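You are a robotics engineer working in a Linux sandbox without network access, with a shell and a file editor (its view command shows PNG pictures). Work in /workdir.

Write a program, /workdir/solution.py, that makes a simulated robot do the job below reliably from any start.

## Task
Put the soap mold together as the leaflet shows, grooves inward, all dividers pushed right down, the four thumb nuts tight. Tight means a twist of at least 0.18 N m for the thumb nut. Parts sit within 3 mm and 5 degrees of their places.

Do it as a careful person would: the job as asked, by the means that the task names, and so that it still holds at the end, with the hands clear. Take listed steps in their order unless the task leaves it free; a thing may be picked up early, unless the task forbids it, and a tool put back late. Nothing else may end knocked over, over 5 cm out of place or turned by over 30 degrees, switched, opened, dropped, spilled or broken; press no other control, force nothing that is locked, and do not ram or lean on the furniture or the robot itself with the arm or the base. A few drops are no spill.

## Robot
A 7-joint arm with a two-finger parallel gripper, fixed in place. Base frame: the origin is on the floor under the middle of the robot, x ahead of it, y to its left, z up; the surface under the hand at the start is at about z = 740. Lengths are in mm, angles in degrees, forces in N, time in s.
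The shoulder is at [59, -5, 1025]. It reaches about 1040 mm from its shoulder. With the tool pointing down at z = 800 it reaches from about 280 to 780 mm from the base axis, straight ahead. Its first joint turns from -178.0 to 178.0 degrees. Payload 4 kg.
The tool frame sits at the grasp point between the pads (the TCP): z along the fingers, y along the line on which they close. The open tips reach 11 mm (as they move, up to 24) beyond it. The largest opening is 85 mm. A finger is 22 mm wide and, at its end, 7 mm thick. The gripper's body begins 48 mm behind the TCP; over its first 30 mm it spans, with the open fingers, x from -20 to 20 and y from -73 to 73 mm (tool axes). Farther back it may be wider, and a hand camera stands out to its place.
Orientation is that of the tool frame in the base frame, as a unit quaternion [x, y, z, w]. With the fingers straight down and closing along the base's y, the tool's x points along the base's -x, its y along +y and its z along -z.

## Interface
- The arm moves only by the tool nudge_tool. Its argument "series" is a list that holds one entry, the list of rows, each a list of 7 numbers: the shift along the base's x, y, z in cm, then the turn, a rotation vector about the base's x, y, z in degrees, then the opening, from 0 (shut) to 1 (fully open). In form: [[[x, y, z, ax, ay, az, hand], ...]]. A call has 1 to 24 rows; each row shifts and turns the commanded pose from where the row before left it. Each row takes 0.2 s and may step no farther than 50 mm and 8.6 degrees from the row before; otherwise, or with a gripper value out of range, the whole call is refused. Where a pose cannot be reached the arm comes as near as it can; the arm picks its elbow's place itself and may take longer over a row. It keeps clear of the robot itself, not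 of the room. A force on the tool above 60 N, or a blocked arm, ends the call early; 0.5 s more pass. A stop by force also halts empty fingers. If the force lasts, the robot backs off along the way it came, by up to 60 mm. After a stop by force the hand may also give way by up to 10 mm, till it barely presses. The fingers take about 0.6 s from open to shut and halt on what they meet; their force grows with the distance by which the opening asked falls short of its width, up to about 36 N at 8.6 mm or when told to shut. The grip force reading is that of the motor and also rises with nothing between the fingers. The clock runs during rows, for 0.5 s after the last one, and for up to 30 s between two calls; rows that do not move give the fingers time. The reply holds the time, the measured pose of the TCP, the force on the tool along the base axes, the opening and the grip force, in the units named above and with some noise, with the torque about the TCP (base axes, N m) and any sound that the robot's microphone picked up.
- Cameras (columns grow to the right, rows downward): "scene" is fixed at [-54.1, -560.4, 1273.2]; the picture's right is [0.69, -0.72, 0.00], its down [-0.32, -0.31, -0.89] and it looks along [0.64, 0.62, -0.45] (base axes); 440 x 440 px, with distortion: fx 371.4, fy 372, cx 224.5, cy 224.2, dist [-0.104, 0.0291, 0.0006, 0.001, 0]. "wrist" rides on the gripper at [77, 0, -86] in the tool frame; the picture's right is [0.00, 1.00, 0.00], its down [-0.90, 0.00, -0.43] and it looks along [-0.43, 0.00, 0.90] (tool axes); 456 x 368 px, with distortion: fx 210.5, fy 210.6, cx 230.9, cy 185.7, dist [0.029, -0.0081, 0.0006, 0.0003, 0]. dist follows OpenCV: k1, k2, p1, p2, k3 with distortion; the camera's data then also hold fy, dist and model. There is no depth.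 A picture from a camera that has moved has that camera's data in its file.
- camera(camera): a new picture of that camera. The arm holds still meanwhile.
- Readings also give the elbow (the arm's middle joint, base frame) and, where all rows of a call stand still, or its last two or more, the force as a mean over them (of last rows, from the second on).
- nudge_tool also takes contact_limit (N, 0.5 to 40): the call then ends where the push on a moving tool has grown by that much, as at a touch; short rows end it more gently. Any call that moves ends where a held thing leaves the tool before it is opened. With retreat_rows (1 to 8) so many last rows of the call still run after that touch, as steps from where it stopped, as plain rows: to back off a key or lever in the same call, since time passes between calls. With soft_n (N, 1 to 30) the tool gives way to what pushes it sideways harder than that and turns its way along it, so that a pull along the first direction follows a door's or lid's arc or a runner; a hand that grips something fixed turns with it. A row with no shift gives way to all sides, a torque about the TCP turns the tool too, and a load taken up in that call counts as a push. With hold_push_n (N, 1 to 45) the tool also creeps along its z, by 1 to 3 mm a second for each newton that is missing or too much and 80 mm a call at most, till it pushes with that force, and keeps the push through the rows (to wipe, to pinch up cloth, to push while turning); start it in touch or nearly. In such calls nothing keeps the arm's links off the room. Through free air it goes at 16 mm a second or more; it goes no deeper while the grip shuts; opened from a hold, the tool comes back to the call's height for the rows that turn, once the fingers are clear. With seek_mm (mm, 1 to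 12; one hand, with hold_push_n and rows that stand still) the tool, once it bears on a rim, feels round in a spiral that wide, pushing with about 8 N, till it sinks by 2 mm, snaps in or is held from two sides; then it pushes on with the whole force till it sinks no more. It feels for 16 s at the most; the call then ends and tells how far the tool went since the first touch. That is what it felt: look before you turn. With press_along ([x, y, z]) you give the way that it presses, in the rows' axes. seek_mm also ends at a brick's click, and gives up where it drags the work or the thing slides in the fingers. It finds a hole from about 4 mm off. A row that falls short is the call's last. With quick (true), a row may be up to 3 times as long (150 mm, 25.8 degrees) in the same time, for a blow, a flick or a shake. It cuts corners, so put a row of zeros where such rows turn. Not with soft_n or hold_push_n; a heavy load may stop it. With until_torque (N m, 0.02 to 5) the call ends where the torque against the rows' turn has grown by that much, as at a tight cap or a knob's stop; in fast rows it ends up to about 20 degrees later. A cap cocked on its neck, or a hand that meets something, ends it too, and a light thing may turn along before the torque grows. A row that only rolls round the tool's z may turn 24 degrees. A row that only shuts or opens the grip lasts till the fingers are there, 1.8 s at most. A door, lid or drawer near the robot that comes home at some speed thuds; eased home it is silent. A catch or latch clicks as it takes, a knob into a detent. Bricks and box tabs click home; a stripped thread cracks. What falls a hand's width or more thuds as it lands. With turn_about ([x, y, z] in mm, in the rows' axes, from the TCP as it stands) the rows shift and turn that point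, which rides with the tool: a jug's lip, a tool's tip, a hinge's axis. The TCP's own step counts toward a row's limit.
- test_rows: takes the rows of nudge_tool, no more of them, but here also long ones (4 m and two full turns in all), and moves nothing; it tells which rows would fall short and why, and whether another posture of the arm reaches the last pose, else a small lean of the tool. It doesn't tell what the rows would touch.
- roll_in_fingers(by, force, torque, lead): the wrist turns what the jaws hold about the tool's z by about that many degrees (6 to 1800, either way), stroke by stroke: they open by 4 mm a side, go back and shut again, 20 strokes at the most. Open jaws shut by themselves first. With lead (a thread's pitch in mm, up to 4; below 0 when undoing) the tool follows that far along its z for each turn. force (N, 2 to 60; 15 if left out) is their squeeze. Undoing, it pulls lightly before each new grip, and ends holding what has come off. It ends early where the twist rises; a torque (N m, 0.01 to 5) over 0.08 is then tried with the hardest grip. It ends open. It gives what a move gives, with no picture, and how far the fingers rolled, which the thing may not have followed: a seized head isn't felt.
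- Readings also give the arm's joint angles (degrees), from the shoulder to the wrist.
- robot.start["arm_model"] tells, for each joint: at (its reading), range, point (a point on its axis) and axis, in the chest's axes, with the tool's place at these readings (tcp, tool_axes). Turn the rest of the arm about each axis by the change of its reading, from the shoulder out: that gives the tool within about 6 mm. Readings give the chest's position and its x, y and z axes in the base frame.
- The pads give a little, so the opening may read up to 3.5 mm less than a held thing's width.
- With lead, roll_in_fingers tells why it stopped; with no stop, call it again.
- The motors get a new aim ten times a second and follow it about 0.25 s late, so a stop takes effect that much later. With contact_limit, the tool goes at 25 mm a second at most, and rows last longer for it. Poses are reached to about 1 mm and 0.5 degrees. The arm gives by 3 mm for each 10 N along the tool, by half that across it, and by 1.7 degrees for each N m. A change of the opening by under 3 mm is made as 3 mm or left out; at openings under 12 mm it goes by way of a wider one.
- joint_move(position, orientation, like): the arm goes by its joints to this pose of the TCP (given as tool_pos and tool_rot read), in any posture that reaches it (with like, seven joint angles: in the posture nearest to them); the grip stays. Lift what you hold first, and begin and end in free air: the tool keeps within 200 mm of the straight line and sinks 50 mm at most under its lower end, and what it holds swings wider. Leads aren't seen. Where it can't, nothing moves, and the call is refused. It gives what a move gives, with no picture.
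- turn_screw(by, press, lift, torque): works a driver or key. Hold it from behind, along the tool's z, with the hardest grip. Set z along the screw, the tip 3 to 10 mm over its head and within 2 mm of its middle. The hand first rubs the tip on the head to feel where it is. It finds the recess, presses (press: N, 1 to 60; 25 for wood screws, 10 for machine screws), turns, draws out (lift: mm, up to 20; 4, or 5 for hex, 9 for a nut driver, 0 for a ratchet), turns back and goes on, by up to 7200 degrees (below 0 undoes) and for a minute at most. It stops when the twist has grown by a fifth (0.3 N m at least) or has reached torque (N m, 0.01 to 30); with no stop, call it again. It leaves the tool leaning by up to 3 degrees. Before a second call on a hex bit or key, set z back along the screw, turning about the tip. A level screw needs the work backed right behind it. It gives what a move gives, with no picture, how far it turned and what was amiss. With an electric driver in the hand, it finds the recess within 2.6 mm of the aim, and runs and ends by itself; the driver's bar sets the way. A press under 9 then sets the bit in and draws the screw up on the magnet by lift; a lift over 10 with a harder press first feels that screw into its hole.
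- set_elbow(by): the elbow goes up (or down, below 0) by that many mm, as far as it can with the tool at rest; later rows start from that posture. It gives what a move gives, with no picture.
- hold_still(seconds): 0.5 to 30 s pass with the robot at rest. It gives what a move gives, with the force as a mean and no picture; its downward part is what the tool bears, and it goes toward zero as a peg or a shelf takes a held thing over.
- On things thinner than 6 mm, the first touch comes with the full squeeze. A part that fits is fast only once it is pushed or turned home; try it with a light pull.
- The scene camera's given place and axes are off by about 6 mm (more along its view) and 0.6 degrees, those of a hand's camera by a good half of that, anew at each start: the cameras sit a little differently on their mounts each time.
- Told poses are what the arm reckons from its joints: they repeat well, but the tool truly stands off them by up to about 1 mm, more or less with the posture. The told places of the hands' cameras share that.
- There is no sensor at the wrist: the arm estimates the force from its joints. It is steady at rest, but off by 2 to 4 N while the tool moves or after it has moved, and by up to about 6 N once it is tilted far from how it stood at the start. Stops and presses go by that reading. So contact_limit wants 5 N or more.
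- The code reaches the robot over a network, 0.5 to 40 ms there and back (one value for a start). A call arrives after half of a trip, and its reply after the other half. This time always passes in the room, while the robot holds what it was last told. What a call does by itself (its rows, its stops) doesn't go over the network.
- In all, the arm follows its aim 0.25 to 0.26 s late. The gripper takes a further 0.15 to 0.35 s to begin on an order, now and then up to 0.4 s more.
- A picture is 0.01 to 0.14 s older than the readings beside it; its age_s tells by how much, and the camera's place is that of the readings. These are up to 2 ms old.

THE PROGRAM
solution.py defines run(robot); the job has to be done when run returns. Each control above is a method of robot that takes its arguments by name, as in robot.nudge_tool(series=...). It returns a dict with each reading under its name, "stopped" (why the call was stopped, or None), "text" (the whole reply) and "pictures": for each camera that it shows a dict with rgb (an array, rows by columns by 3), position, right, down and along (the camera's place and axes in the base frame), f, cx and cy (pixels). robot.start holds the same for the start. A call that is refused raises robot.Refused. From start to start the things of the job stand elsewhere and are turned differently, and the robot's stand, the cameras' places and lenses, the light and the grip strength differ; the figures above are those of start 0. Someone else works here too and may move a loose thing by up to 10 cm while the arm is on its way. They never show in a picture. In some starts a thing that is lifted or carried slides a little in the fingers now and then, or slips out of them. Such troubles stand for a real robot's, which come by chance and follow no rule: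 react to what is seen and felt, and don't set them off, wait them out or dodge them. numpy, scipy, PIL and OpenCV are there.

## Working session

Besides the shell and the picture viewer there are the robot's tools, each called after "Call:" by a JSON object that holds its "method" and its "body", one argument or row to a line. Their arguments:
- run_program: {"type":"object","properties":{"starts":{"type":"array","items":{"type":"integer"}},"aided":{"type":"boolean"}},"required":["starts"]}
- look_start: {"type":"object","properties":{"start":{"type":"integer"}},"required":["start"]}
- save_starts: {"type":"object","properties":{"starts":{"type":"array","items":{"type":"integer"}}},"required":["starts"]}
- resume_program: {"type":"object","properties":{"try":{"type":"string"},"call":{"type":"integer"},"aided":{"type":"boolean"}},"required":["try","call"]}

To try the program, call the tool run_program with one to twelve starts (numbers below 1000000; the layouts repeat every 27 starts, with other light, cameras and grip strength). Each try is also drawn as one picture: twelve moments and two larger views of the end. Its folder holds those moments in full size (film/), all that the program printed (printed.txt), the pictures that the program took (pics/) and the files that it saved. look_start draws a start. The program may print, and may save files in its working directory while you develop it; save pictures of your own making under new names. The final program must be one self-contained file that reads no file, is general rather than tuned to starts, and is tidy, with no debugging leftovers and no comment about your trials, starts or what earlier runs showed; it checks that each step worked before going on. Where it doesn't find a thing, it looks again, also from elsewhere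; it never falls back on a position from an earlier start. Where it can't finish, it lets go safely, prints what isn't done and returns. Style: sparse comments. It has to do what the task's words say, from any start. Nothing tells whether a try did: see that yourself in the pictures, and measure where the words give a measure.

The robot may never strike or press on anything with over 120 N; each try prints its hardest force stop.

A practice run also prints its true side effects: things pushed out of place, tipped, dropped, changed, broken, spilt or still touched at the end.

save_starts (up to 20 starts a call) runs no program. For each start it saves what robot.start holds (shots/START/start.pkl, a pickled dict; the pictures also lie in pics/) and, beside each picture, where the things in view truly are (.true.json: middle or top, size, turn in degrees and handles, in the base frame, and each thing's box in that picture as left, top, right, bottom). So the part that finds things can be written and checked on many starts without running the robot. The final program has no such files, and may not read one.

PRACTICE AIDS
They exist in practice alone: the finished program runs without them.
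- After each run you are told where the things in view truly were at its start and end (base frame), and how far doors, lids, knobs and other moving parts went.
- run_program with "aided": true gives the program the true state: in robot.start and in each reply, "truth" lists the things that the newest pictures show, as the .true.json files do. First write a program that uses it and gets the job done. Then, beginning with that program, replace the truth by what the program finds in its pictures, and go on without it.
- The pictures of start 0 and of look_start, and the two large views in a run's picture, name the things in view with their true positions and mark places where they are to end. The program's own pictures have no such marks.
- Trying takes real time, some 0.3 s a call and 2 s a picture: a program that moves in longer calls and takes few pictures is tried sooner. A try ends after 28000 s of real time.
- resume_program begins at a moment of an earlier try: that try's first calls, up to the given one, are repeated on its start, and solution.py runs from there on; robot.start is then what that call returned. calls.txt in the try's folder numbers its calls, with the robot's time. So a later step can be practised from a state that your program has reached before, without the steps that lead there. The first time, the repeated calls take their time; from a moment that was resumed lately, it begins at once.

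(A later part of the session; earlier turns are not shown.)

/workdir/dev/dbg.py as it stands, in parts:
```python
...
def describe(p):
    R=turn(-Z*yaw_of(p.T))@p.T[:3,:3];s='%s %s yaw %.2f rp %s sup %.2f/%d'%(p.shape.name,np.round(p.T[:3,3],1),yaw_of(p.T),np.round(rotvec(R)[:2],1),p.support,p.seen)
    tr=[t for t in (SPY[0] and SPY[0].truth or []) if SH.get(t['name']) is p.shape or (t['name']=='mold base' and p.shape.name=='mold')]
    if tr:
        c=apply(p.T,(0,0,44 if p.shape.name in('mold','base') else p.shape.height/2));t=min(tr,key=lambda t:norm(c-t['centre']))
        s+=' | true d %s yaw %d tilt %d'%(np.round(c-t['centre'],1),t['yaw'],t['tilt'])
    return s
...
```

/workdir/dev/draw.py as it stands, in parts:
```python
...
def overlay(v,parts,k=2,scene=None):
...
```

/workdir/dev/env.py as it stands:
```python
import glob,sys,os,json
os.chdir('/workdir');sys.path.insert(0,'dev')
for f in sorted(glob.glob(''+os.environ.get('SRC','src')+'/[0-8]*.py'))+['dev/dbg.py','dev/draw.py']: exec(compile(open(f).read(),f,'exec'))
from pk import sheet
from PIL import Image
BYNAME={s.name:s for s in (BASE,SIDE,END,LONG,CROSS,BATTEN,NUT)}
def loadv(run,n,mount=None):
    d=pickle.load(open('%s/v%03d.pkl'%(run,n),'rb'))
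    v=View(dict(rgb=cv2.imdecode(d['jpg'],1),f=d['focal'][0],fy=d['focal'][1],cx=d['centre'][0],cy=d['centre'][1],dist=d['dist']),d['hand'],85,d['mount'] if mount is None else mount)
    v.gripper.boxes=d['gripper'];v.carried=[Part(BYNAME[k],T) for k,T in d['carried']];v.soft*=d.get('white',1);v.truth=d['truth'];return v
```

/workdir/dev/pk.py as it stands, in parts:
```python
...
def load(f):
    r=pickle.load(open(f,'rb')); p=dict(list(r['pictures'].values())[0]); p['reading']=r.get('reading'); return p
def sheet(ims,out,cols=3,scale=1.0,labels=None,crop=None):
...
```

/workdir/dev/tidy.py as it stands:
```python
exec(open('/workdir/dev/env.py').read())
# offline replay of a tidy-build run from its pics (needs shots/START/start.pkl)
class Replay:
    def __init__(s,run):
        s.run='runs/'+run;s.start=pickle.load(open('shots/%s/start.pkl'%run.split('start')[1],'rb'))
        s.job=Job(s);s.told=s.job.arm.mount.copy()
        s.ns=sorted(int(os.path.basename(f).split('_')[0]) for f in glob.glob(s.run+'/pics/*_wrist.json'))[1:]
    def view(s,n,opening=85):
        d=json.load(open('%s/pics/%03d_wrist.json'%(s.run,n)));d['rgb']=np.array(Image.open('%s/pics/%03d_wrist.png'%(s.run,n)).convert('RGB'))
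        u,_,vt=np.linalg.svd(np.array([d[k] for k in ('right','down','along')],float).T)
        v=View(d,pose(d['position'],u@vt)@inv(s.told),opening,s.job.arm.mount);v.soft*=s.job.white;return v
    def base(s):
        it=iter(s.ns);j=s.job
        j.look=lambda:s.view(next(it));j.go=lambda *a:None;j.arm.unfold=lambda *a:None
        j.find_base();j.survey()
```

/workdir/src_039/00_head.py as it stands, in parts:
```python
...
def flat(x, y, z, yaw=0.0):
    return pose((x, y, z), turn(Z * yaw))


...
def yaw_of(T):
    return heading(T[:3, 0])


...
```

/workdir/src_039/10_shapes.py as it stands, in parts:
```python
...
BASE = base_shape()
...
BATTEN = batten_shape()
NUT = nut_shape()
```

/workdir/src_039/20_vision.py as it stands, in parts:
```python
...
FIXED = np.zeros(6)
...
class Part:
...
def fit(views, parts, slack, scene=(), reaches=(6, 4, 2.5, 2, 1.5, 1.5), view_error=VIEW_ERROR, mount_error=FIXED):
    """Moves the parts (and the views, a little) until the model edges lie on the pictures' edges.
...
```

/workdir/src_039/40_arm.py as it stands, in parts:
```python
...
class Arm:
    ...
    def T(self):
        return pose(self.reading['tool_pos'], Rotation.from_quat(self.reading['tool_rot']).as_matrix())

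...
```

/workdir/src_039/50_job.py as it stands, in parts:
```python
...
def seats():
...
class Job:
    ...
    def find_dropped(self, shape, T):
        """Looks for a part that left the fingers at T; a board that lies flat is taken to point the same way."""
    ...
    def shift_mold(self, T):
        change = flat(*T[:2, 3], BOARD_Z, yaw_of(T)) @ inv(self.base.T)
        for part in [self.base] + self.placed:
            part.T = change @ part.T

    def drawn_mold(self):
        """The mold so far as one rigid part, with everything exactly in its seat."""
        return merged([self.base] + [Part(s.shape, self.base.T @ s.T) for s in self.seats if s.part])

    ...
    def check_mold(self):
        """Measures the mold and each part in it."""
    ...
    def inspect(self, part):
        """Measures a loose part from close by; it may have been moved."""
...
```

```bash
cd /workdir && cat > /tmp/b.py <<'E'
exec(open('/workdir/dev/tidy.py').read())
LOGF[0]=True
R=Replay('039_start57');R.base();j=R.job
for s in j.seats[:9]: s.part=Part(s.shape,j.base.T@s.T)
j.loose=[p for p in j.loose if p.shape is NUT]
for p in j.loose: print(describe(p))
j.shift_mold(flat(615,133,749,-90))
views=[R.view(n) for n in (590,592)];j.mold_views=lambda *a:views
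j.check_mold()
it=iter((594,596,598,600,603,605,607,609,611,613,615,617));j.look_at=lambda *a:R.view(next(it))
j.find_dropped(BATTEN,flat(615,198,812,0))
p=[p for p in j.loose if p.shape is BATTEN][0]
print(p.T.round(2),p.slack)
try: j.inspect(p)
except Trouble as e: print(e)
E
python /tmp/b.py 2>&1 | tail -40 | cut -c1-200; cat dev/dbg.py | head -80
```

```text
    cand mold [613.6  88.3 747.7] yaw -91.34 rp [-0.1 -0. ] sup 0.34/2655
    cand mold [797.3  82.7 748. ] yaw -91.24 rp [ 0. -0.] sup 0.35/840
    cand mold [609.9 146.8 749.3] yaw -88.66 rp [-0.  0.] sup 0.30/2703
    cand mold [794.1 152.3 749.4] yaw -88.87 rp [-0.  0.] sup 0.25/874
    cand mold [612.4  54.1 748.3] yaw -91.44 rp [-0.1 -0.1] sup 0.31/2467
    cand mold [796.2  49.5 748.6] yaw -91.28 rp [ 0. -0.] sup 0.34/818
    cand mold [603.4 104.8 749.6] yaw -91.16 rp [0. 0.] sup 0.29/2644
    cand mold [607.2 149.5 749.4] yaw -91.18 rp [-0.   0.1] sup 0.33/2741
  track mold [611.  122.7 749.3] yaw -91.53 rp [0.2 0. ] sup 0.39/2708 moved [10.33 -3.98  0.28  0.21  0.03 -1.53]
  track mold [614.2 134.  749. ] yaw -90.28 rp [0. 0.] sup 0.35/2943 moved [-0.98 -0.76  0.01  0.01  0.04 -0.28]
    cand mold [614.5 122.  747.2] yaw -91.42 rp [-0.1 -0. ] sup 0.34/2723
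    cand mold [797.9 116.1 748.1] yaw -91.27 rp [0. 0.] sup 0.36/816
    cand mold [611.7 149.6 750.1] yaw -90.60 rp [ 0.1 -0. ] sup 0.34/2870
    cand mold [797.9 148.6 748.8] yaw -91.30 rp [ 0. -0.] sup 0.34/813
    cand mold [613.5  88.2 747.5] yaw -91.32 rp [-0.1 -0. ] sup 0.34/2651
    cand mold [797.1  82.8 748.1] yaw -91.28 rp [ 0. -0.] sup 0.36/838
    cand mold [612.4  54.3 748. ] yaw -91.49 rp [-0.1 -0.1] sup 0.31/2477
    cand mold [795.8  49.3 748.7] yaw -91.32 rp [ 0. -0.] sup 0.34/817
    cand mold [603.4 105.  749.6] yaw -91.22 rp [0. 0.] sup 0.28/2643
    cand mold [607.1 149.3 749.6] yaw -91.18 rp [-0.   0.1] sup 0.33/2737
  track mold [797.2  82.7 748. ] yaw -91.30 rp [ 0.1 -0. ] sup 0.37/838 moved [ 50.28 182.16  -0.96   0.06  -0.02  -1.3 ]
  track mold [614.2 134.  749. ] yaw -90.36 rp [-0.  0.] sup 0.35/2953 moved [-0.96 -0.77  0.03 -0.01  0.03 -0.36]
    cand mold [614.5 121.9 747.1] yaw -91.43 rp [-0.1 -0. ] sup 0.35/2722
    cand mold [797.6 116.2 748.3] yaw -91.28 rp [0. 0.] sup 0.36/816
    cand mold [611.7 149.6 750. ] yaw -90.57 rp [ 0.1 -0. ] sup 0.34/2877
    cand mold [797.9 148.9 748.8] yaw -91.30 rp [ 0. -0.] sup 0.35/812
    cand mold [613.5  88.1 747.4] yaw -91.30 rp [-0.1 -0. ] sup 0.34/2652
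    cand mold [797.   82.8 748.1] yaw -91.29 rp [ 0. -0.] sup 0.37/838
    cand mold [612.4  54.4 747.9] yaw -91.46 rp [-0.1 -0.1] sup 0.31/2479
    cand mold [795.9  49.5 748.6] yaw -91.31 rp [ 0. -0.] sup 0.34/818
    cand mold [603.3 104.9 749.5] yaw -91.23 rp [0. 0.] sup 0.28/2644
    cand mold [607.1 149.3 749.5] yaw -91.19 rp [-0.   0.1] sup 0.32/2740
  track mold [797.1  82.7 748.1] yaw -91.29 rp [ 0.1 -0. ] sup 0.36/838 moved [ 50.28 182.08  -0.94   0.05  -0.01  -1.29]
Traceback (most recent call last):
  File "/tmp/b.py", line 9, in <module>
    j.check_mold()
    ~~~~~~~~~~~~^^
  File "src/50_job.py", line 272, in check_mold
    raise Trouble('the mold is not in sight')
Trouble: the mold is not in sight

import pickle,time,traceback
cv2.setNumThreads(1)
np.set_printoptions(precision=2,suppress=True,linewidth=250)
KNOWN={'time_s','tool_pos','tool_rot','contact_force','mean force','ft_torque','grip_width','gripper_force','joint angles','elbow','chest position','chest axes','fingers rolled','strokes','stopped','sound','','taken','stops so far',"joints allow a turn about the tool's z of"}
SPY=[None];LOGF=[None]
class Spy:
    def __init__(s,robot): s.r=robot;s.start=robot.start;s.calls=0;s.t=robot.start['time_s'];s.truth=robot.start.get('truth');s.n=0;s.Refused=robot.Refused;SPY[0]=s
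    def __getattr__(s,k):
        f=getattr(s.r,k)
        def g(**kw):
            r=f(**kw);s.calls+=1;s.t=r.get('time_s',s.t)
            if k=='camera': s.truth=r.get('truth')
            if r.get('sound'): log('   SOUND',r['sound'])
            if r.get('stopped') and 'contact_limit' not in kw: log('   STOP',r['stopped'])
            for l in r.get('text','').split('\n'):
                if l.split(':')[0].strip() not in KNOWN and not l.startswith('stopped'): log('   TEXT',l)
            return r
        return g
def log(*a):
    if SPY[0] is None:
        if LOGF[0]: print(*a)
        return
    if LOGF[0] is None: LOGF[0]=open('log.txt','w')
    print('%4d'%SPY[0].t,*a,file=LOGF[0],flush=True)
def keep_view(v):
    s=SPY[0];s.n+=1
    pickle.dump(dict(jpg=cv2.imencode('.png',v.rgb.astype(np.uint8))[1],hand=v.hand,mount=v.mount.copy(),focal=v.focal,centre=v.centre,dist=v.dist,gripper=v.gripper.boxes,white=getattr(v,'soft').mean((0,1))/v.rgb.mean((0,1)),carried=[(p.shape.name,p.T) for p in v.carried],truth=s.truth,call=s.calls),open('v%03d.pkl'%s.n,'wb'))
    log('      view',s.n,'call',s.calls)
SH={'mold base':BASE,'grooved side':SIDE,'mold end':END,'long divider':LONG,'cross divider':CROSS,'clamp batten':BATTEN,'thumb nut':NUT}
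def describe(p):
    R=turn(-Z*yaw_of(p.T))@p.T[:3,:3];s='%s %s yaw %.2f rp %s sup %.2f/%d'%(p.shape.name,np.round(p.T[:3,3],1),yaw_of(p.T),np.round(rotvec(R)[:2],1),p.support,p.seen)
    tr=[t for t in (SPY[0] and SPY[0].truth or []) if SH.get(t['name']) is p.shape or (t['name']=='mold base' and p.shape.name=='mold')]
    if tr:
        c=apply(p.T,(0,0,44 if p.shape.name in('mold','base') else p.shape.height/2));t=min(tr,key=lambda t:norm(c-t['centre']))
        s+=' | true d %s yaw %d tilt %d'%(np.round(c-t['centre'],1),t['yaw'],t['tilt'])
    return s
def show(p,tag=''): print(tag,describe(p))
def rep(a,tag,goal=None):
    r=a.reading
    e='' if goal is None else 'err %s %s'%(a.T[:3,3]-goal[:3,3],rotvec(a.T[:3,:3]@goal[:3,:3].T))
    log(tag,a.T[:3,3],e,'F',r['contact_force'],r['ft_torque'],'w',r['grip_width'],r['gripper_force'],r['stopped'] or '')
def truth_parts(tr):
    out=[]
    for t in tr:
        if t['name'] in SH:
            s=SH[t['name']];c=t['centre']
            out.append(Part(s,flat(c[0],c[1],t['foot_top_z'][0] if t['tilt']==0 else c[2]-s.height/2,t['yaw']+(90 if s is BATTEN else 0))))
    return out
def truth_of(name,p):
    tr=[t for t in (SPY[0].truth or []) if t['name']==name]
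    return min(tr,key=lambda t:norm(np.array(t['centre'])-p)) if tr else None
SHAPES={s.name:s for s in (BOARD,BASE,SIDE,END,LONG,CROSS,BATTEN,NUT)}
def keep_job(j,tag):
    P=lambda p:None if p is None else (p.shape.name,p.T,p.slack)
    pickle.dump(dict(homes={k.name:v for k,v in j.homes.items()},span=j.span,board=j.board,white=j.white,origin=j.origin,full_grip=j.full_grip,base=P(j.base),held=P(j.held),grip=j.grip,loose=[P(p) for p in j.loose],seats=[P(s.part) for s in j.seats],mount=j.arm.mount,aimed=j.arm.aimed,asked=j.arm.asked,call=SPY[0].calls),open('job_%s.pkl'%tag,'wb'))
def load_job(j,d):
    def P(x):
        if x is None: return None
        p=Part(SHAPES[x[0]],np.array(x[1]));p.slack=x[2];return p
    j.board,j.base,j.held=d['board'],P(d['base']),P(d['held']);j.white,j.origin,j.full_grip=d['white'],d['origin'],d['full_grip'];j.grip=d['grip'];j.loose=[P(x) for x in d['loose']];j.surveys=1;j.span=d.get('span');j.homes={SHAPES[k]:v for k,v in d.get('homes',{}).items()}
    for s,x in zip(j.seats,d['seats']): s.part=P(x)
    j.arm.mount,j.arm.aimed,j.arm.asked=d['mount'],d['aimed'],d['asked'];SPY[0].calls=d['call']
TRUE_NAME={v:k for k,v in SH.items()}
VERBOSE=False
```

```bash
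cd /workdir && cat > /tmp/b.py <<'E'
exec(open('/workdir/dev/tidy.py').read())
LOGF[0]=True
R=Replay('039_start57');R.base();j=R.job
for s in j.seats[:9]: s.part=Part(s.shape,j.base.T@s.T)
j.loose=[p for p in j.loose if p.shape is NUT]
print(describe(j.base))
views=[R.view(n) for n in (590,592)];j.mold_views=lambda *a:views
best=[]
for x,y in product((605,615,625),(122,130,138)):
    m=Part(j.drawn_mold().shape,flat(x,y,749,yaw_of(j.base.T)))
    fit(views,[m],(10,10,.5,.05,.05,4),reaches=(6,4,2.5,1.5),view_error=FIXED);best.append(m);print(describe(m))
j.shift_mold(max(best,key=lambda p:p.support).T)
j.check_mold()
it=iter((594,596,598,600,603,605,607,609,611,613,615,617));j.look_at=lambda *a:R.view(next(it))
j.find_dropped(BATTEN,flat(615,198,812,0))
p=[p for p in j.loose if p.shape is BATTEN][0]
print(p.T.round(2),p.slack)
try: j.inspect(p)
except Trouble as e: print(e)
E
python /tmp/b.py > /tmp/b.txt 2>&1; grep -n "calibrate\|^base" /tmp/b.txt | cut -c1-200; sed -n '/^base.*sup/,$p' /tmp/b.txt | grep -v "cand \(side\|end\|long\|cross\|nut\)" | tail -60 | cut -c1-200
```

```text
4:   calibrate base [654.7 131.6 748.9] yaw -91.73 rp [-0.  0.] sup 0.68/2095 2.202165342551057 [0.87 0.82 0.69 0.83 0.68 0.74 0.7 ]
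5:   calibrate base [662.  139.4 748.9] yaw -91.64 rp [-0.  0.] sup 0.40/2177 1.7748569009539803 [0.89 0.81 0.64 0.87 0.4  0.4  0.7 ]
6:   calibrate base [661.3 123.8 748.9] yaw -91.79 rp [ 0. -0.] sup 0.37/2170 1.6908142185715824 [0.88 0.81 0.37 0.82 0.4  0.48 0.71]
7:   calibrate base [654.4 131.7 749. ] yaw -91.70 rp [-0.  0.] sup 0.60/2092 2.0653878764345257 [0.83 0.81 0.73 0.75 0.67 0.6  0.7 ]
8:   calibrate base [654.1 132.  749. ] yaw -91.67 rp [-0.  0.] sup 0.48/2086 1.9094911491302355 [0.83 0.81 0.75 0.72 0.67 0.48 0.7 ]
9:   calibrate base [654.7 129.5 749.1] yaw -91.56 rp [ 0.  -0.1] sup 0.31/2075 1.3399561901859829 [0.74 0.57 0.31 0.41 0.39 0.4  0.72]
10:   calibrate base [668.3 133.6 748.9] yaw -91.79 rp [0. 0.] sup 0.41/2233 1.7351501783391006 [0.89 0.79 0.42 0.85 0.44 0.41 0.69]
11:   calibrate base [663.5 139.8 749. ] yaw -91.76 rp [0. 0.] sup 0.32/2199 1.619402915441187 [0.89 0.78 0.54 0.82 0.41 0.32 0.69]
12:   calibrate base [661.3 122.8 748.9] yaw -91.73 rp [ 0. -0.] sup 0.40/2171 1.7394876949454858 [0.9  0.81 0.4  0.83 0.41 0.5  0.71]
13:   calibrate base [654.9 131.6 748.8] yaw -91.69 rp [-0.  0.] sup 0.70/2098 2.2649580546398163 [0.87 0.83 0.74 0.89 0.71 0.7  0.71]
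14:   calibrate base [654.9 131.6 748.9] yaw -91.69 rp [-0.  0.] sup 0.70/2099 2.264671383007137 [0.87 0.83 0.74 0.9  0.71 0.7  0.71]
15:   calibrate base [654.9 131.6 748.9] yaw -91.69 rp [-0.  0.] sup 0.69/2098 2.2587936040492194 [0.87 0.83 0.74 0.9  0.72 0.69 0.71]
16:base base [654.9 131.6 748.8] yaw -91.69 rp [-0.  0.] sup 0.70/2098 mount [  0.7    2.26 -10.88  -0.05  -0.26   0.11]
63:base [654.9 131.6 748.8] yaw -91.69 rp [0. 0.] sup 0.70/2098
  loose side [626.7 388.  749.9] yaw -1.68 rp [0.4 0.1] sup 0.86/1379
  loose batten [ 607.2 -279.5  749.4] yaw 178.48 rp [-1.1  0.2] sup 0.94/785
  loose batten [610.5 621.  740.6] yaw 0.34 rp [-0.2  0. ] sup 0.96/529
  loose nut [462.5 205.2 749.1] yaw -0.00 rp [ 0.1 -0. ] sup 0.81/304
  loose nut [528.1 254.1 749.3] yaw -0.00 rp [ 0. -0.] sup 0.92/371
  loose nut [473.7 147.6 749.1] yaw 0.00 rp [0.1 0. ] sup 0.81/358
  loose nut [491.4  31.6 749.3] yaw -0.00 rp [ 0.  -0.1] sup 0.93/338
base [654.9 131.6 748.8] yaw -91.69 rp [0. 0.] sup 0.70/2098
mold [604.3 122.8 749.8] yaw -91.78 rp [-0. -0.] sup 0.28/2564
mold [604.4 130.6 748.4] yaw -91.74 rp [ 0.  -0.1] sup 0.28/2799
mold [604.4 135.7 748.9] yaw -91.54 rp [0.  0.1] sup 0.38/2664
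mold [614.4 122.2 747.9] yaw -91.45 rp [-0.1 -0.1] sup 0.33/2727
mold [614.7 130.5 747.6] yaw -91.43 rp [-0.1 -0.1] sup 0.35/2979
mold [615.3 137.7 746.9] yaw -91.48 rp [ 0.  -0.2] sup 0.41/2760
mold [624.5 122.3 749.1] yaw -91.52 rp [-0.  -0.1] sup 0.26/2718
mold [624.8 130.4 747.9] yaw -91.70 rp [ 0.  -0.1] sup 0.26/2936
mold [625.1 137.7 746.7] yaw -91.65 rp [-0.  -0.1] sup 0.28/2733
  track mold [615.  137.8 748.8] yaw -91.44 rp [-0.  -0.1] sup 0.39/2762 moved [-0.1  -0.27 -0.23 -0.05 -0.1   0.04]
    cand mold [614.5 123.4 749.5] yaw -91.71 rp [-0.2 -0.1] sup 0.33/2826
    cand mold [798.6 118.9 748.8] yaw -91.35 rp [ 0. -0.] sup 0.38/814
    cand mold [613.9  89.4 748.8] yaw -91.38 rp [-0. -0.] sup 0.33/2695
    cand mold [797.3  84.7 749.4] yaw -91.36 rp [0. 0.] sup 0.33/843
    cand mold [615.5 155.8 748.8] yaw -91.45 rp [-0.1 -0.1] sup 0.32/2952
    cand mold [799.5 150.  748.6] yaw -91.37 rp [ 0. -0.] sup 0.37/823
    cand mold [613.1  55.3 748.6] yaw -91.46 rp [-0.  -0.1] sup 0.33/2474
    cand mold [796.8  50.9 749. ] yaw -91.36 rp [ 0. -0.] sup 0.36/818
    cand mold [603.6 103.1 748.8] yaw -91.37 rp [ 0. -0.] sup 0.26/2645
    cand mold [607.3 150.8 750. ] yaw -91.16 rp [-0.   0.1] sup 0.31/2755
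  track mold [798.5 118.8 748.8] yaw -91.37 rp [ 0. -0.] sup 0.38/813 moved [ 14.15 183.61  -0.17   0.03  -0.01   0.11]
  track mold [614.7 137.1 749. ] yaw -91.36 rp [-0.  0.] sup 0.43/2757 moved [ 0.64 -0.6   0.02 -0.02  0.04  0.12]
    cand mold [614.8 121.3 748.5] yaw -91.49 rp [-0.1 -0.1] sup 0.34/2724
    cand mold [798.3 116.4 749. ] yaw -91.34 rp [0. 0.] sup 0.33/823
    cand mold [615.5 153.3 748.4] yaw -91.54 rp [-0.  -0.2] sup 0.31/2977
    cand mold [799.3 149.1 748.6] yaw -91.37 rp [ 0. -0.] sup 0.36/824
    cand mold [614.   89.5 748.4] yaw -91.32 rp [-0.1 -0. ] sup 0.33/2746
    cand mold [797.5  84.7 749. ] yaw -91.36 rp [ 0. -0.] sup 0.35/852
    cand mold [612.9  55.3 748.8] yaw -91.47 rp [-0. -0.] sup 0.32/2494
    cand mold [796.5  50.5 749.3] yaw -91.34 rp [ 0. -0.] sup 0.35/819
    cand mold [603.7 102.6 749.1] yaw -91.04 rp [0. 0.] sup 0.26/2652
    cand mold [601.9  55.5 749.2] yaw -91.50 rp [-0.  0.] sup 0.26/2303
  track mold [799.4 149.3 748.6] yaw -91.39 rp [ 0.1 -0. ] sup 0.37/824 moved [-16.36 183.75  -0.39   0.06  -0.04   0.09]
  track mold [614.6 136.9 749. ] yaw -91.38 rp [-0.  0.] sup 0.43/2755 moved [ 0.82 -0.69  0.03 -0.03  0.    0.1 ]
    cand mold [614.9 121.2 748.4] yaw -91.54 rp [-0.1 -0.1] sup 0.34/2719
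    cand mold [798.4 116.9 748.7] yaw -91.36 rp [ 0. -0.] sup 0.35/821
    cand mold [613.4 150.6 750. ] yaw -90.28 rp [-0.  0.] sup 0.33/2924
    cand mold [799.2 149.3 748.7] yaw -91.38 rp [ 0. -0.] sup 0.36/823
    cand mold [614.3  89.6 747.9] yaw -91.32 rp [-0.  0.] sup 0.33/2755
    cand mold [797.6  84.5 748.8] yaw -91.36 rp [ 0. -0.] sup 0.36/852
    cand mold [428.1 161.4 748.9] yaw -91.16 rp [-0. -0.] sup 0.28/415
    cand mold [612.6 156.3 748.7] yaw -91.55 rp [0.1 0. ] sup 0.36/2901
    cand mold [603.6 102.6 749.4] yaw -91.07 rp [-0.  0.] sup 0.27/2646
    cand mold [601.8  55.4 749.4] yaw -91.43 rp [-0.  0.] sup 0.25/2298
  track mold [612.2 156.8 748.9] yaw -91.58 rp [0.2 0. ] sup 0.40/2888 moved [-18.95  -3.61  -0.15   0.15   0.01  -0.1 ]
Traceback (most recent call last):
  File "/tmp/b.py", line 13, in <module>
    j.check_mold()
    ~~~~~~~~~~~~^^
  File "src/50_job.py", line 272, in check_mold
    raise Trouble('the mold is not in sight')
Trouble: the mold is not in sight
```

```bash
cd /workdir && cat dev/draw.py; cat > /tmp/b.py <<'E'
exec(open('/workdir/dev/tidy.py').read())
R=Replay('039_start57');R.base();j=R.job
pickle.dump((j.arm.mount,j.white,j.base.T,j.board),open('/tmp/c57.pkl','wb'))
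LOGF[0]=True
for s in j.seats[:9]: s.part=Part(s.shape,j.base.T@s.T)
j.loose=[p for p in j.loose if p.shape is NUT]
for ns in ((443,445),(590,592)):
  views=[R.view(n) for n in ns]
  best=[]
  for x,y in product((612,618),(128,134,140,146)):
    m=Part(j.drawn_mold().shape,flat(x,y,749,yaw_of(j.base.T)))
    fit(views,[m],(10,10,.5,.05,.05,4),reaches=(6,4,2.5,1.5),view_error=FIXED);best.append(m);print(describe(m))
E
python /tmp/b.py
```

```text
np.set_printoptions(precision=2,suppress=True,linewidth=200)
def show(p,tag=''):
    R=turn(-Z*yaw_of(p.T))@p.T[:3,:3]
    print(tag,p.shape.name,p.T[:3,3],'yaw %.2f'%yaw_of(p.T),'rp',rotvec(R)[:2],'sup %.2f/%d'%(p.support,p.seen),'sd',p.spread)
def overlay(v,parts,k=2,scene=None):
    im=cv2.resize(np.clip(255*(v.rgb/255)**.8,0,255).astype(np.uint8),None,fx=k,fy=k,interpolation=cv2.INTER_CUBIC)
    for p in parts:
        _,_,uv,n=v.outline(p,scene or parts)
        if not len(uv): continue
        o,s=v.edges(uv,n,1.5)
        for q,a,b in zip(uv,o,s):
            cv2.circle(im,tuple(int(x) for x in np.round(((q+.5)*k-.5)*16)),16,(0,255,0) if abs(a)<.75 and b>.8 else (255,0,255),-1,cv2.LINE_AA,4)
    return im
mold [611.6 129.5 749.6] yaw -91.49 rp [-0. -0.] sup 0.32/2836
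mold [611.2 134.6 749.7] yaw -90.98 rp [ 0.  -0.2] sup 0.56/2760
mold [611.  138.8 749.6] yaw -91.67 rp [ 0.  -0.1] sup 0.37/2734
mold [611.3 145.5 749.8] yaw -92.02 rp [ 0. -0.] sup 0.33/2890
mold [617.6 129.8 749.3] yaw -91.51 rp [ 0. -0.] sup 0.28/2901
mold [617.8 134.5 749.6] yaw -91.02 rp [ 0.  -0.1] sup 0.49/2793
mold [617.7 139.  749.1] yaw -91.17 rp [-0.  0.] sup 0.32/2723
mold [617.8 145.1 748.9] yaw -91.35 rp [ 0. -0.] sup 0.29/2800
mold [611.2 128.4 749.6] yaw -91.60 rp [0.2 0.1] sup 0.39/2945
mold [611.4 135.  749.7] yaw -91.55 rp [ 0.2 -0.1] sup 0.59/2828
mold [611.5 139.6 749.8] yaw -91.60 rp [0.2 0. ] sup 0.44/2716
mold [611.6 144.8 749.7] yaw -91.56 rp [0.2 0. ] sup 0.43/2798
mold [618.5 128.7 748.1] yaw -91.43 rp [0. 0.] sup 0.27/2942
mold [618.3 134.7 749.8] yaw -91.40 rp [-0.  -0.1] sup 0.41/2831
mold [617.8 139.1 749. ] yaw -91.61 rp [0. 0.] sup 0.31/2750
mold [617.5 145.6 748.3] yaw -92.18 rp [0.  0.1] sup 0.28/2824
```

```bash
cd /workdir && cat > /tmp/b.py <<'E'
exec(open('/workdir/dev/tidy.py').read())
R=Replay('039_start57');j=R.job
j.arm.mount[:],j.white,T,j.board=pickle.load(open('/tmp/c57.pkl','rb'));j.base=Part(BASE,T)
LOGF[0]=True
for s in j.seats[:9]: s.part=Part(s.shape,j.base.T@s.T)
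ims=[]
for ns in ((443,445),(590,592)):
  views=[R.view(n) for n in ns]
  best=[];t=time.time()
  for x,y in product((609,611,613,615),(133,135,137)):
    m=Part(j.drawn_mold().shape,flat(x,y,749,yaw_of(j.base.T)))
    fit(views,[m],(10,10,.5,.05,.05,4),reaches=(4,2.5,1.5,1.5),view_error=FIXED);best.append(m);print(describe(m))
  print(time.time()-t)
  m=max(best,key=lambda p:p.support)
  ims.append(overlay(views[0],[m]))
sheet(ims,'v/a.png',2,1)
E
python /tmp/b.py
```

```text
mold [609.4 134.6 749.6] yaw -91.11 rp [ 0.2 -0.1] sup 0.69/2838
mold [609.4 134.9 749.4] yaw -91.15 rp [ 0.2 -0.1] sup 0.71/2828
mold [609.4 135.  749.2] yaw -91.18 rp [ 0.2 -0.1] sup 0.69/2768
mold [609.7 134.5 749.7] yaw -91.23 rp [ 0.2 -0.1] sup 0.66/2827
mold [609.5 134.9 749.4] yaw -91.20 rp [ 0.2 -0.1] sup 0.70/2829
mold [609.6 135.  749.2] yaw -91.27 rp [ 0.2 -0.1] sup 0.66/2762
mold [612.7 134.6 749.4] yaw -91.23 rp [-0.1 -0.1] sup 0.55/2845
mold [612.8 134.8 749.5] yaw -91.17 rp [-0.  -0.1] sup 0.54/2825
mold [612.9 135.1 748.9] yaw -91.21 rp [-0.  0.] sup 0.51/2843
mold [613.9 134.5 749.3] yaw -91.64 rp [ 0.  -0.1] sup 0.44/2834
mold [613.4 134.8 749.4] yaw -91.37 rp [ 0.1 -0.1] sup 0.51/2784
mold [614.3 135.6 748.5] yaw -91.68 rp [0.1 0.1] sup 0.43/2783
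18.65220546722412
mold [609.3 134.6 749.2] yaw -91.74 rp [-0.1 -0.2] sup 0.37/2771
mold [609.9 134.9 749.8] yaw -91.49 rp [ 0.  -0.1] sup 0.39/2833
mold [609.4 135.4 749.1] yaw -91.57 rp [0.  0.1] sup 0.38/2710
mold [611.4 134.8 749.5] yaw -91.57 rp [ 0.1 -0.1] sup 0.58/2847
mold [611.4 135.  749.6] yaw -91.55 rp [ 0.1 -0.1] sup 0.59/2837
mold [611.4 135.2 749.3] yaw -91.53 rp [0.1 0. ] sup 0.58/2849
mold [611.5 134.9 749.8] yaw -91.59 rp [ 0.2 -0.1] sup 0.59/2843
mold [611.5 134.9 749.7] yaw -91.52 rp [ 0.1 -0.1] sup 0.59/2836
mold [611.7 135.1 749.9] yaw -91.50 rp [ 0.1 -0.1] sup 0.56/2837
mold [614.4 134.5 748.9] yaw -91.64 rp [-0.2 -0.2] sup 0.45/2828
mold [614.4 134.9 749.7] yaw -91.43 rp [-0.1 -0.1] sup 0.45/2829
mold [614.  135.4 748.9] yaw -91.30 rp [-0.1  0.1] sup 0.46/2848
18.71208381652832
```

View /workdir/v/a.png

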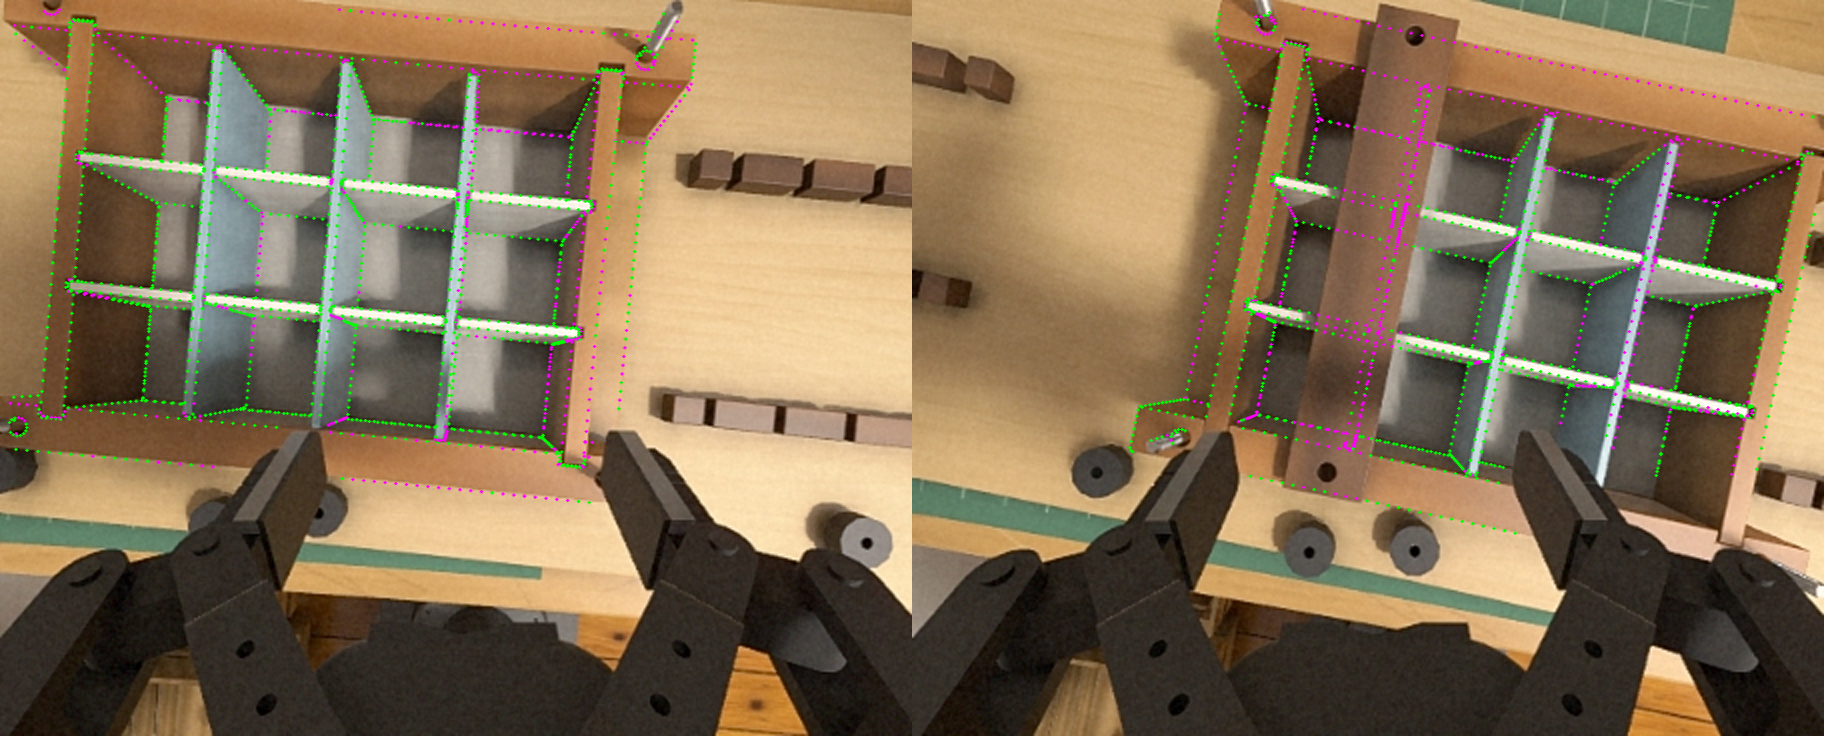

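```bash
cd /workdir && grep -h " base base " runs/03[3478]_*/log.txt | cut -c1-220 | awk '{$1="";$2="";$3="";print}' | sed 's/rp \[[^]]*\]//' | head -50; ls runs | sed 's/_.*//' | uniq -c | tail -12
```

```text
   [600.4 46. 748.9] yaw -90.02  sup 0.56/2153 | true d [ 0.4 -0. -0.1] yaw -90 tilt 0 mount [-5.87 -0.83 -7.45 0.03 0.47 0.28]
   [600.6 46.3 749. ] yaw -90.09  sup 0.68/681 | true d [ 0.6 0.3 -0. ] yaw -90 tilt 0
   [600.6 46.6 749.1] yaw -90.07  sup 0.59/541 | true d [0.6 0.6 0.1] yaw -90 tilt 0
   [600.2 46.5 749.1] yaw -90.01  sup 0.76/399 | true d [0.2 0.5 0.1] yaw -90 tilt 0
   [600.3 46.5 749.1] yaw -90.04  sup 0.84/364 | true d [0.3 0.5 0.1] yaw -90 tilt 0
   [600.4 46.1 749.1] yaw -90.09  sup 0.85/364 | true d [0.4 0.1 0.1] yaw -90 tilt 0
   [600.7 47. 749. ] yaw -90.14  sup 0.76/389 | true d [ 0.7 1. -0. ] yaw -90 tilt 0
   [600.3 46.4 749. ] yaw -89.96  sup 0.78/255 | true d [ 0.3 0.4 -0. ] yaw -90 tilt 0
   [599.8 46.8 749. ] yaw -90.08  sup 0.77/252 | true d [-0.2 0.8 -0. ] yaw -90 tilt 0
   [600.9 47.1 748.9] yaw -90.08  sup 0.75/323 | true d [-0.1 1.1 -0.1] yaw -90 tilt 0
   [600.9 47.4 749. ] yaw -90.07  sup 0.74/367 | true d [ 0.9 1.4 -0. ] yaw -90 tilt 0
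   [600.4 47.3 749. ] yaw -90.07  sup 0.74/293 | true d [ 0.4 1.3 -0. ] yaw -90 tilt 0
   [601.4 47.3 749. ] yaw -90.22  sup 0.68/410 | true d [-0.6 0.3 -0. ] yaw -90 tilt 0
   [601.9 47.2 749. ] yaw -90.23  sup 0.62/312 | true d [-0.1 0.2 -0. ] yaw -90 tilt 0
   [601.5 47.4 749. ] yaw -90.09  sup 0.52/259 | true d [-0.5 0.4 0. ] yaw -90 tilt 0
   [601.2 47.5 749. ] yaw -90.10  sup 0.48/215 | true d [-0.8 0.5 0. ] yaw -90 tilt 0
   [602.3 47.7 749. ] yaw -90.25  sup 0.82/177 | true d [0.3 0.7 0. ] yaw -90 tilt 0
   [658.2 49.6 748.9] yaw -90.53  sup 0.64/2110 | true d [ 0.1 -0.5 -0.1] yaw -90 tilt 0 mount [ 0.86 -2.7 -5.82 -0.13 -0.35 -0.03]
   [657.9 49.9 749. ] yaw -90.54  sup 0.64/567 | true d [-0.1 -0.1 0. ] yaw -90 tilt 0
   [657.9 49.7 749. ] yaw -90.55  sup 0.69/565 | true d [-0.1 -0.3 0. ] yaw -90 tilt 0
   [646.8 50. 749. ] yaw -90.68  sup 0.56/542 | true d [-1.2 0. 0. ] yaw -91 tilt 0
   [646.8 49.7 749. ] yaw -90.68  sup 0.49/544 | true d [-1.2 -0.3 0. ] yaw -91 tilt 0
   [646.8 49.8 749. ] yaw -90.69  sup 0.55/543 | true d [-1.2 -0.2 0. ] yaw -91 tilt 0
   [646.7 49.8 749. ] yaw -90.63  sup 0.56/544 | true d [-1.3 -0.2 0. ] yaw -91 tilt 0
   [646.4 49.8 749.1] yaw -90.67  sup 0.53/527 | true d [-1.6 -0.2 0.1] yaw -91 tilt 0
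   [645.7 35.7 749. ] yaw -93.08  sup 0.69/571 | true d [-0.3 -0.3 0. ] yaw -93 tilt 0
   [645.6 95.5 749. ] yaw -82.33  sup 0.65/535 | true d [ 0.6 -0.5 0. ] yaw -82 tilt 0
   [645.5 95.3 749. ] yaw -82.35  sup 0.70/476 | true d [ 0.5 -0.7 0. ] yaw -82 tilt 0
   [645.7 95.3 749. ] yaw -82.25  sup 0.73/557 | true d [ 0.7 -0.7 -0. ] yaw -82 tilt 0
   [645.5 95.4 749. ] yaw -82.32  sup 0.69/474 | true d [ 0.5 -0.6 0. ] yaw -82 tilt 0
   [645.3 95.6 749.1] yaw -82.38  sup 0.60/528 | true d [ 0.3 -0.4 0.1] yaw -82 tilt 0
   [645.6 95.5 749. ] yaw -82.30  sup 0.63/535 | true d [ 0.6 -0.5 0. ] yaw -82 tilt 0
   [645.6 95.4 749. ] yaw -82.33  sup 0.64/533 | true d [ 0.6 -0.6 0. ] yaw -82 tilt 0
   [646. 95.4 749. ] yaw -82.30  sup 0.64/620 | true d [ 1. -0.6 -0. ] yaw -82 tilt 0
   [645.7 95.2 749. ] yaw -82.32  sup 0.66/617 | true d [ 0.7 -0.8 -0. ] yaw -82 tilt 0
   [645.7 95.3 749. ] yaw -82.33  sup 0.64/578 | true d [ 0.7 -0.7 -0. ] yaw -82 tilt 0
   [700.3 95.8 748.9] yaw -89.87  sup 0.57/2100 | true d [ 0.3 -0.2 -0.1] yaw -90 tilt 0 mount [-0.17 -0.26 -5.7 -0.09 0.33 0.11]
   [700.2 96. 749.1] yaw -89.91  sup 0.61/537 | true d [ 0.2 -0. 0.1] yaw -90 tilt 0
   [700.6 95.8 749. ] yaw -89.77  sup 0.73/621 | true d [ 0.6 -0.2 -0. ] yaw -90 tilt 0
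   [633.2 96.5 749.1] yaw -89.09  sup 0.56/536 | true d [-0.8 -0.5 0.1] yaw -89 tilt 0
   [632.7 96.6 749.1] yaw -89.21  sup 0.69/477 | true d [-1.3 0.6 0.1] yaw -89 tilt 0
   [632.6 96.1 749.1] yaw -89.11  sup 0.60/441 | true d [-1.4 0.1 0.1] yaw -89 tilt 0
   [634.5 95.8 748.9] yaw -89.15  sup 0.77/442 | true d [ 0.5 -0.2 -0.1] yaw -89 tilt 0
   [634.8 95.9 749. ] yaw -89.08  sup 0.77/411 | true d [ 0.8 -0.1 -0. ] yaw -89 tilt 0
   [635.1 96. 749. ] yaw -89.09  sup 0.77/432 | true d [ 1.1 -0. 0. ] yaw -89 tilt 0
   [634.9 96.2 749. ] yaw -89.00  sup 0.76/437 | true d [0.9 0.2 0. ] yaw -89 tilt 0
   [634.7 96.1 749. ] yaw -89.08  sup 0.78/405 | true d [0.7 0.1 0. ] yaw -89 tilt 0
   [634.6 96. 749.1] yaw -89.04  sup 0.78/380 | true d [0.6 0. 0.1] yaw -89 tilt 0
   [634.7 96. 749. ] yaw -89.06  sup 0.76/414 | true d [ 0.7 0. -0. ] yaw -89 tilt 0
   [634.9 95.9 749. ] yaw -89.08  sup 0.78/396 | true d [ 0.9 -0.1 0. ] yaw -89 tilt 0
      1 028
      1 029
      1 030
     12 031
      1 032
     10 033
     10 034
      4 035
      1 036
     10 037
     10 038
     12 039
```

```bash
cd /workdir && cat > /tmp/a.py <<'E'
exec(open('/workdir/dev/tidy.py').read())
LOGF[0]=True
R=Replay('039_start51');R.base();j=R.job
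pickle.dump((j.arm.mount,j.white,j.base.T,j.board),open('/tmp/c51.pkl','wb'))
E
python /tmp/a.py | grep "calibrate\|^base\|loose" | cut -c1-200; python - <<'E'
import json,glob
for f in glob.glob('/workdir/shots/51/pics/*wrist*.true.json')+glob.glob('/workdir/shots/51/pics/*scene*.true.json'):
    d=json.load(open(f)); d=d if isinstance(d,list) else d.get('things',d)
    print(f)
    for t in d: print('  ',t['name'],t.get('centre'),t.get('yaw'),t.get('foot_top_z'))
E
```

```text
   calibrate base [716.7  69.5 749.1] yaw -90.17 rp [0. 0.] sup 0.68/2103 2.1971050812767663 [0.89 0.74 0.78 0.79 0.68 0.71 0.72]
   calibrate base [716.7  69.5 749.1] yaw -90.17 rp [0. 0.] sup 0.68/2103 2.206388832360249 [0.89 0.73 0.77 0.78 0.68 0.72 0.72]
   calibrate base [716.7  69.4 749.1] yaw -90.18 rp [0. 0.] sup 0.67/2103 2.1864340746316966 [0.89 0.74 0.78 0.78 0.67 0.71 0.72]
   calibrate base [716.7  69.5 749.1] yaw -90.17 rp [0. 0.] sup 0.69/2096 2.219908527111266 [0.89 0.73 0.77 0.79 0.69 0.71 0.73]
   calibrate base [708.8  78.5 749. ] yaw -90.13 rp [0.1 0. ] sup 0.28/2009 1.625048749105887 [0.89 0.74 0.28 0.79 0.55 0.49 0.76]
   calibrate base [708.8  60.8 749.1] yaw -90.14 rp [0. 0.] sup 0.36/1994 1.7024591897870383 [0.89 0.75 0.53 0.69 0.59 0.36 0.76]
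   calibrate base [716.7  69.5 749.1] yaw -90.18 rp [0. 0.] sup 0.68/2103 2.1993407417489914 [0.89 0.74 0.78 0.79 0.68 0.71 0.72]
   calibrate base [717.8  70.4 749. ] yaw -90.11 rp [ 0. -0.] sup 0.45/2104 1.8947395999376098 [0.89 0.72 0.45 0.77 0.7  0.75 0.73]
   calibrate base [723.7  61.6 749. ] yaw -90.28 rp [0.1 0.1] sup 0.42/2167 1.8008373915476328 [0.88 0.9  0.42 0.65 0.7  0.44 0.72]
   calibrate base [716.7  69.4 749.2] yaw -90.19 rp [0.1 0.1] sup 0.68/2098 2.2045542981624893 [0.89 0.74 0.77 0.78 0.68 0.71 0.72]
   calibrate base [716.7  69.4 749.2] yaw -90.19 rp [0.1 0.1] sup 0.69/2098 2.203246685332769 [0.89 0.74 0.77 0.78 0.69 0.71 0.72]
   calibrate base [716.7  69.4 749.2] yaw -90.19 rp [0.1 0.1] sup 0.68/2099 2.2014341082372395 [0.89 0.74 0.77 0.78 0.68 0.71 0.72]
base base [716.7  69.5 749.1] yaw -90.17 rp [0. 0.] sup 0.69/2096 mount [-0.06 -4.73 -1.22 -0.49 -0.07  0.21]
  loose end [682.2 426.7 750.5] yaw -0.09 rp [ 0.7 -0.1] sup 0.80/820
  loose end [682.1 381.5 750.4] yaw 179.96 rp [-0.5 -0. ] sup 0.71/992
  loose long divider [ 681.1 -131.1  748. ] yaw -0.09 rp [-0.1 -0.3] sup 0.65/1091
  loose long divider [ 682.6 -169.3  748.1] yaw -0.10 rp [-0. -0.] sup 0.62/869
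  loose cross divider [ 682.  -207.7  747.6] yaw -0.04 rp [0.  0.2] sup 0.64/583
  loose cross divider [ 680.6 -284.6  747. ] yaw -0.15 rp [0.4 0.3] sup 0.65/601
  loose cross divider [ 682.1 -246.1  747.1] yaw -0.01 rp [0.2 0.3] sup 0.66/589
  loose side [646.1 341.2 750.2] yaw -3.79 rp [0.5 0.2] sup 0.79/1427
  loose side [681.9 271.  749.1] yaw 179.84 rp [-0.7 -0.4] sup 0.75/1689
  loose batten [761.7 561.6 742.6] yaw 3.04 rp [0.3 0.2] sup 0.77/417
  loose batten [ 679.3 -397.8  744.9] yaw 141.61 rp [-3.9 -2.5] sup 0.73/382
  loose nut [568.6 113.6 748.9] yaw 0.00 rp [-0. -0.] sup 0.70/586
  loose nut [547.5  10.3 748.6] yaw 0.00 rp [-0.  -0.1] sup 0.64/472
  loose nut [487.7 -20.9 739.8] yaw -0.00 rp [-0.   0.1] sup 0.73/432
  loose nut [483.9 188.  740.2] yaw -0.00 rp [ 0.  -0.1] sup 0.78/396
/workdir/shots/51/pics/000_wrist.true.json
   mold base [713.0, 68.0, 793.0] -90.0 [749.0, 837.0]
   grooved side [678.0, 268.0, 771.0] -180.0 [749.0, 794.0]
   mold end [678.0, 378.0, 771.0] -180.0 [749.0, 794.0]
   long divider [678.0, -132.0, 771.0] 0.0 [749.0, 794.0]
   clamp batten [757.0, 558.0, 745.0] -87.0 [740.0, 750.0]
   grooved side [642.0, 338.0, 771.0] -4.0 [749.0, 794.0]
   mold end [678.0, 423.0, 771.0] 0.0 [749.0, 794.0]
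   long divider [678.0, -170.0, 771.0] 0.0 [749.0, 794.0]
   clamp batten [675.0, -396.0, 752.0] 51.0 [740.0, 764.0]
   cross divider [678.0, -208.0, 771.0] 0.0 [749.0, 794.0]
   cross divider [678.0, -246.0, 771.0] 0.0 [749.0, 794.0]
   cross divider [678.0, -284.0, 771.0] 0.0 [749.0, 794.0]
   thumb nut [480.0, 185.0, 747.0] -57.0 [740.0, 755.0]
   thumb nut [565.0, 111.0, 756.0] 82.0 [749.0, 764.0]
   thumb nut [544.0, 8.0, 756.0] 21.0 [749.0, 764.0]
   thumb nut [484.0, -23.0, 747.0] -91.0 [740.0, 755.0]
/workdir/shots/51/pics/000_scene.true.json
   mold base [713.0, 68.0, 793.0] -90.0 [749.0, 837.0]
   grooved side [678.0, 268.0, 771.0] -180.0 [749.0, 794.0]
   mold end [678.0, 378.0, 771.0] -180.0 [749.0, 794.0]
   long divider [678.0, -132.0, 771.0] 0.0 [749.0, 794.0]
   clamp batten [757.0, 558.0, 745.0] -87.0 [740.0, 750.0]
   grooved side [642.0, 338.0, 771.0] -4.0 [749.0, 794.0]
   mold end [678.0, 423.0, 771.0] 0.0 [749.0, 794.0]
   long divider [678.0, -170.0, 771.0] 0.0 [749.0, 794.0]
   clamp batten [675.0, -396.0, 752.0] 51.0 [740.0, 764.0]
   cross divider [678.0, -208.0, 771.0] 0.0 [749.0, 794.0]
   cross divider [678.0, -246.0, 771.0] 0.0 [749.0, 794.0]
   cross divider [678.0, -284.0, 771.0] 0.0 [749.0, 794.0]
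   thumb nut [480.0, 185.0, 747.0] -57.0 [740.0, 755.0]
   thumb nut [565.0, 111.0, 756.0] 82.0 [749.0, 764.0]
   thumb nut [544.0, 8.0, 756.0] 21.0 [749.0, 764.0]
   thumb nut [484.0, -23.0, 747.0] -91.0 [740.0, 755.0]
```

```bash
cd /workdir && cat > /tmp/b.py <<'E'
exec(open('/workdir/dev/tidy.py').read())
R=Replay('039_start57');j=R.job
j.arm.mount[:],j.white,T,j.board=pickle.load(open('/tmp/c57.pkl','rb'));j.base=Part(BASE,T)
LOGF[0]=True;VERBOSE=True
for s in j.seats[:9]: s.part=Part(s.shape,j.base.T@s.T)
j.shift_mold(flat(611.4,135,749,-91.55))
views=[R.view(n) for n in (590,592)];j.mold_views=lambda *a:views
j.check_mold()
it=iter((594,596,598,600,603,605,607,609,611,613,615,617));j.look_at=lambda *a:R.view(next(it))
j.find_dropped(BATTEN,flat(615,198,812,0))
p=[p for p in j.loose if p.shape is BATTEN][0]
print(p.T.round(2),p.slack)
try: j.inspect(p)
except Trouble as e: print(e)
E
python /tmp/b.py > /tmp/b.txt 2>&1; grep -v "^      try" /tmp/b.txt | cut -c1-160 | tail -70
```

```text
  track mold [611.3 135.1 749. ] yaw -91.56 rp [ 0.1 -0. ] sup 0.60/2831 moved [-0.14 -0.1   0.05  0.12 -0.04 -0.01]
   base base [611.6 134.4 749. ] yaw -91.38 rp [-0. -0.] sup 0.64/248
   high -0.4/0.83 0.9/0.79 0.2/0.79 -0.7/0.85 -0.6/0.77 -0.7/0.78 -0.3/0.81 -1.0/0.33 -0.5/0.94
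    cand batten [775.1 233.9 738.9] yaw 88.21 rp [-3.8  0.2] sup 0.36/358
    cand batten [775.  256.9 740. ] yaw 90.78 rp [-0.6 -3. ] sup 0.31/359
    cand batten [773.9 209.  739.6] yaw 88.28 rp [-2.6  0.1] sup 0.40/348
    cand batten [770.4 171.3 742.4] yaw 84.77 rp [-11.7   4.3] sup 0.43/279
    cand batten [776.6 292.5 739.2] yaw 88.24 rp [-3.   0.1] sup 0.31/358
    cand batten [769.9 142.3 743.6] yaw 89.24 rp [10.1 -1.1] sup 0.40/477
    cand batten [770.5 121.2 741. ] yaw 84.47 rp [-19.9   4.6] sup 0.48/283
    cand batten [468.5 219.3 738.7] yaw 87.45 rp [ 8.9 -2.1] sup 0.41/274
    cand batten [776.5 316.9 740.6] yaw 88.88 rp [-2.9 -1. ] sup 0.25/339
     try batten [614.4 198.4 812.3] yaw 179.15 rp [0.2 0.1] sup 0.93/341 0.90 1.0
     try batten [643.5 197.9 812.4] yaw 179.11 rp [ 1.2 -0.1] sup 0.73/310 0.67 1.0
     try batten [573.3 199.1 812.4] yaw -0.86 rp [-0.4 -0. ] sup 0.66/361 0.66 1.0
     try batten [591.9 198.8 812.5] yaw -0.85 rp [0.1 0.1] sup 0.65/365 0.65 1.0
     try batten [628.8 198.1 812.5] yaw 179.12 rp [1.1 0.1] sup 0.65/320 0.61 1.0
     try batten [614.4 198.4 812.3] yaw 179.15 rp [0.2 0.1] sup 0.93/341 0.90 1.0
     try batten [643.6 197.9 812.3] yaw 179.12 rp [ 1.  -0.1] sup 0.74/310 0.68 1.0
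     try batten [573.3 199.1 812.4] yaw -0.85 rp [-0.3 -0. ] sup 0.67/361 0.66 1.0
     try batten [614.4 198.4 812.3] yaw 179.15 rp [0.2 0.1] sup 0.93/341 0.90 1.0
     try batten [643.6 197.9 812.3] yaw 179.12 rp [ 1.  -0.1] sup 0.74/310 0.68 1.0
     try batten [573.3 199.1 812.4] yaw -0.85 rp [-0.3 -0. ] sup 0.67/361 0.66 1.0
    fallen batten [614.6 198.4 812.5] yaw 179.13 rp [0.  0.1] sup 0.95/431 0.95
  DROPPED [615. 198. 812.] batten [614.6 198.4 812.5] yaw 179.13 rp [0.  0.1] sup 0.95/431
[[ -1.    -0.02  -0.   614.6 ]
 [  0.02  -1.     0.   198.41]
 [ -0.     0.     1.   812.52]
 [  0.     0.     0.     1.  ]] (10, 5, 5, 6, 4, 4)
  near batten [614.6 198.3 812.6] yaw 179.07 rp [0.4 0.1] sup 0.96/136 1.0
  near batten [614.5 198.  812.5] yaw 179.01 rp [-0.3 -0.3] sup 0.93/137 1.0
  near batten [614.6 198.1 812.5] yaw 179.20 rp [2.2 0.1] sup 0.96/293 1.0
  near batten [614.6 198.2 812.5] yaw 179.07 rp [-0.1 -0. ] sup 0.96/137 1.0
the batten is not where it was
```

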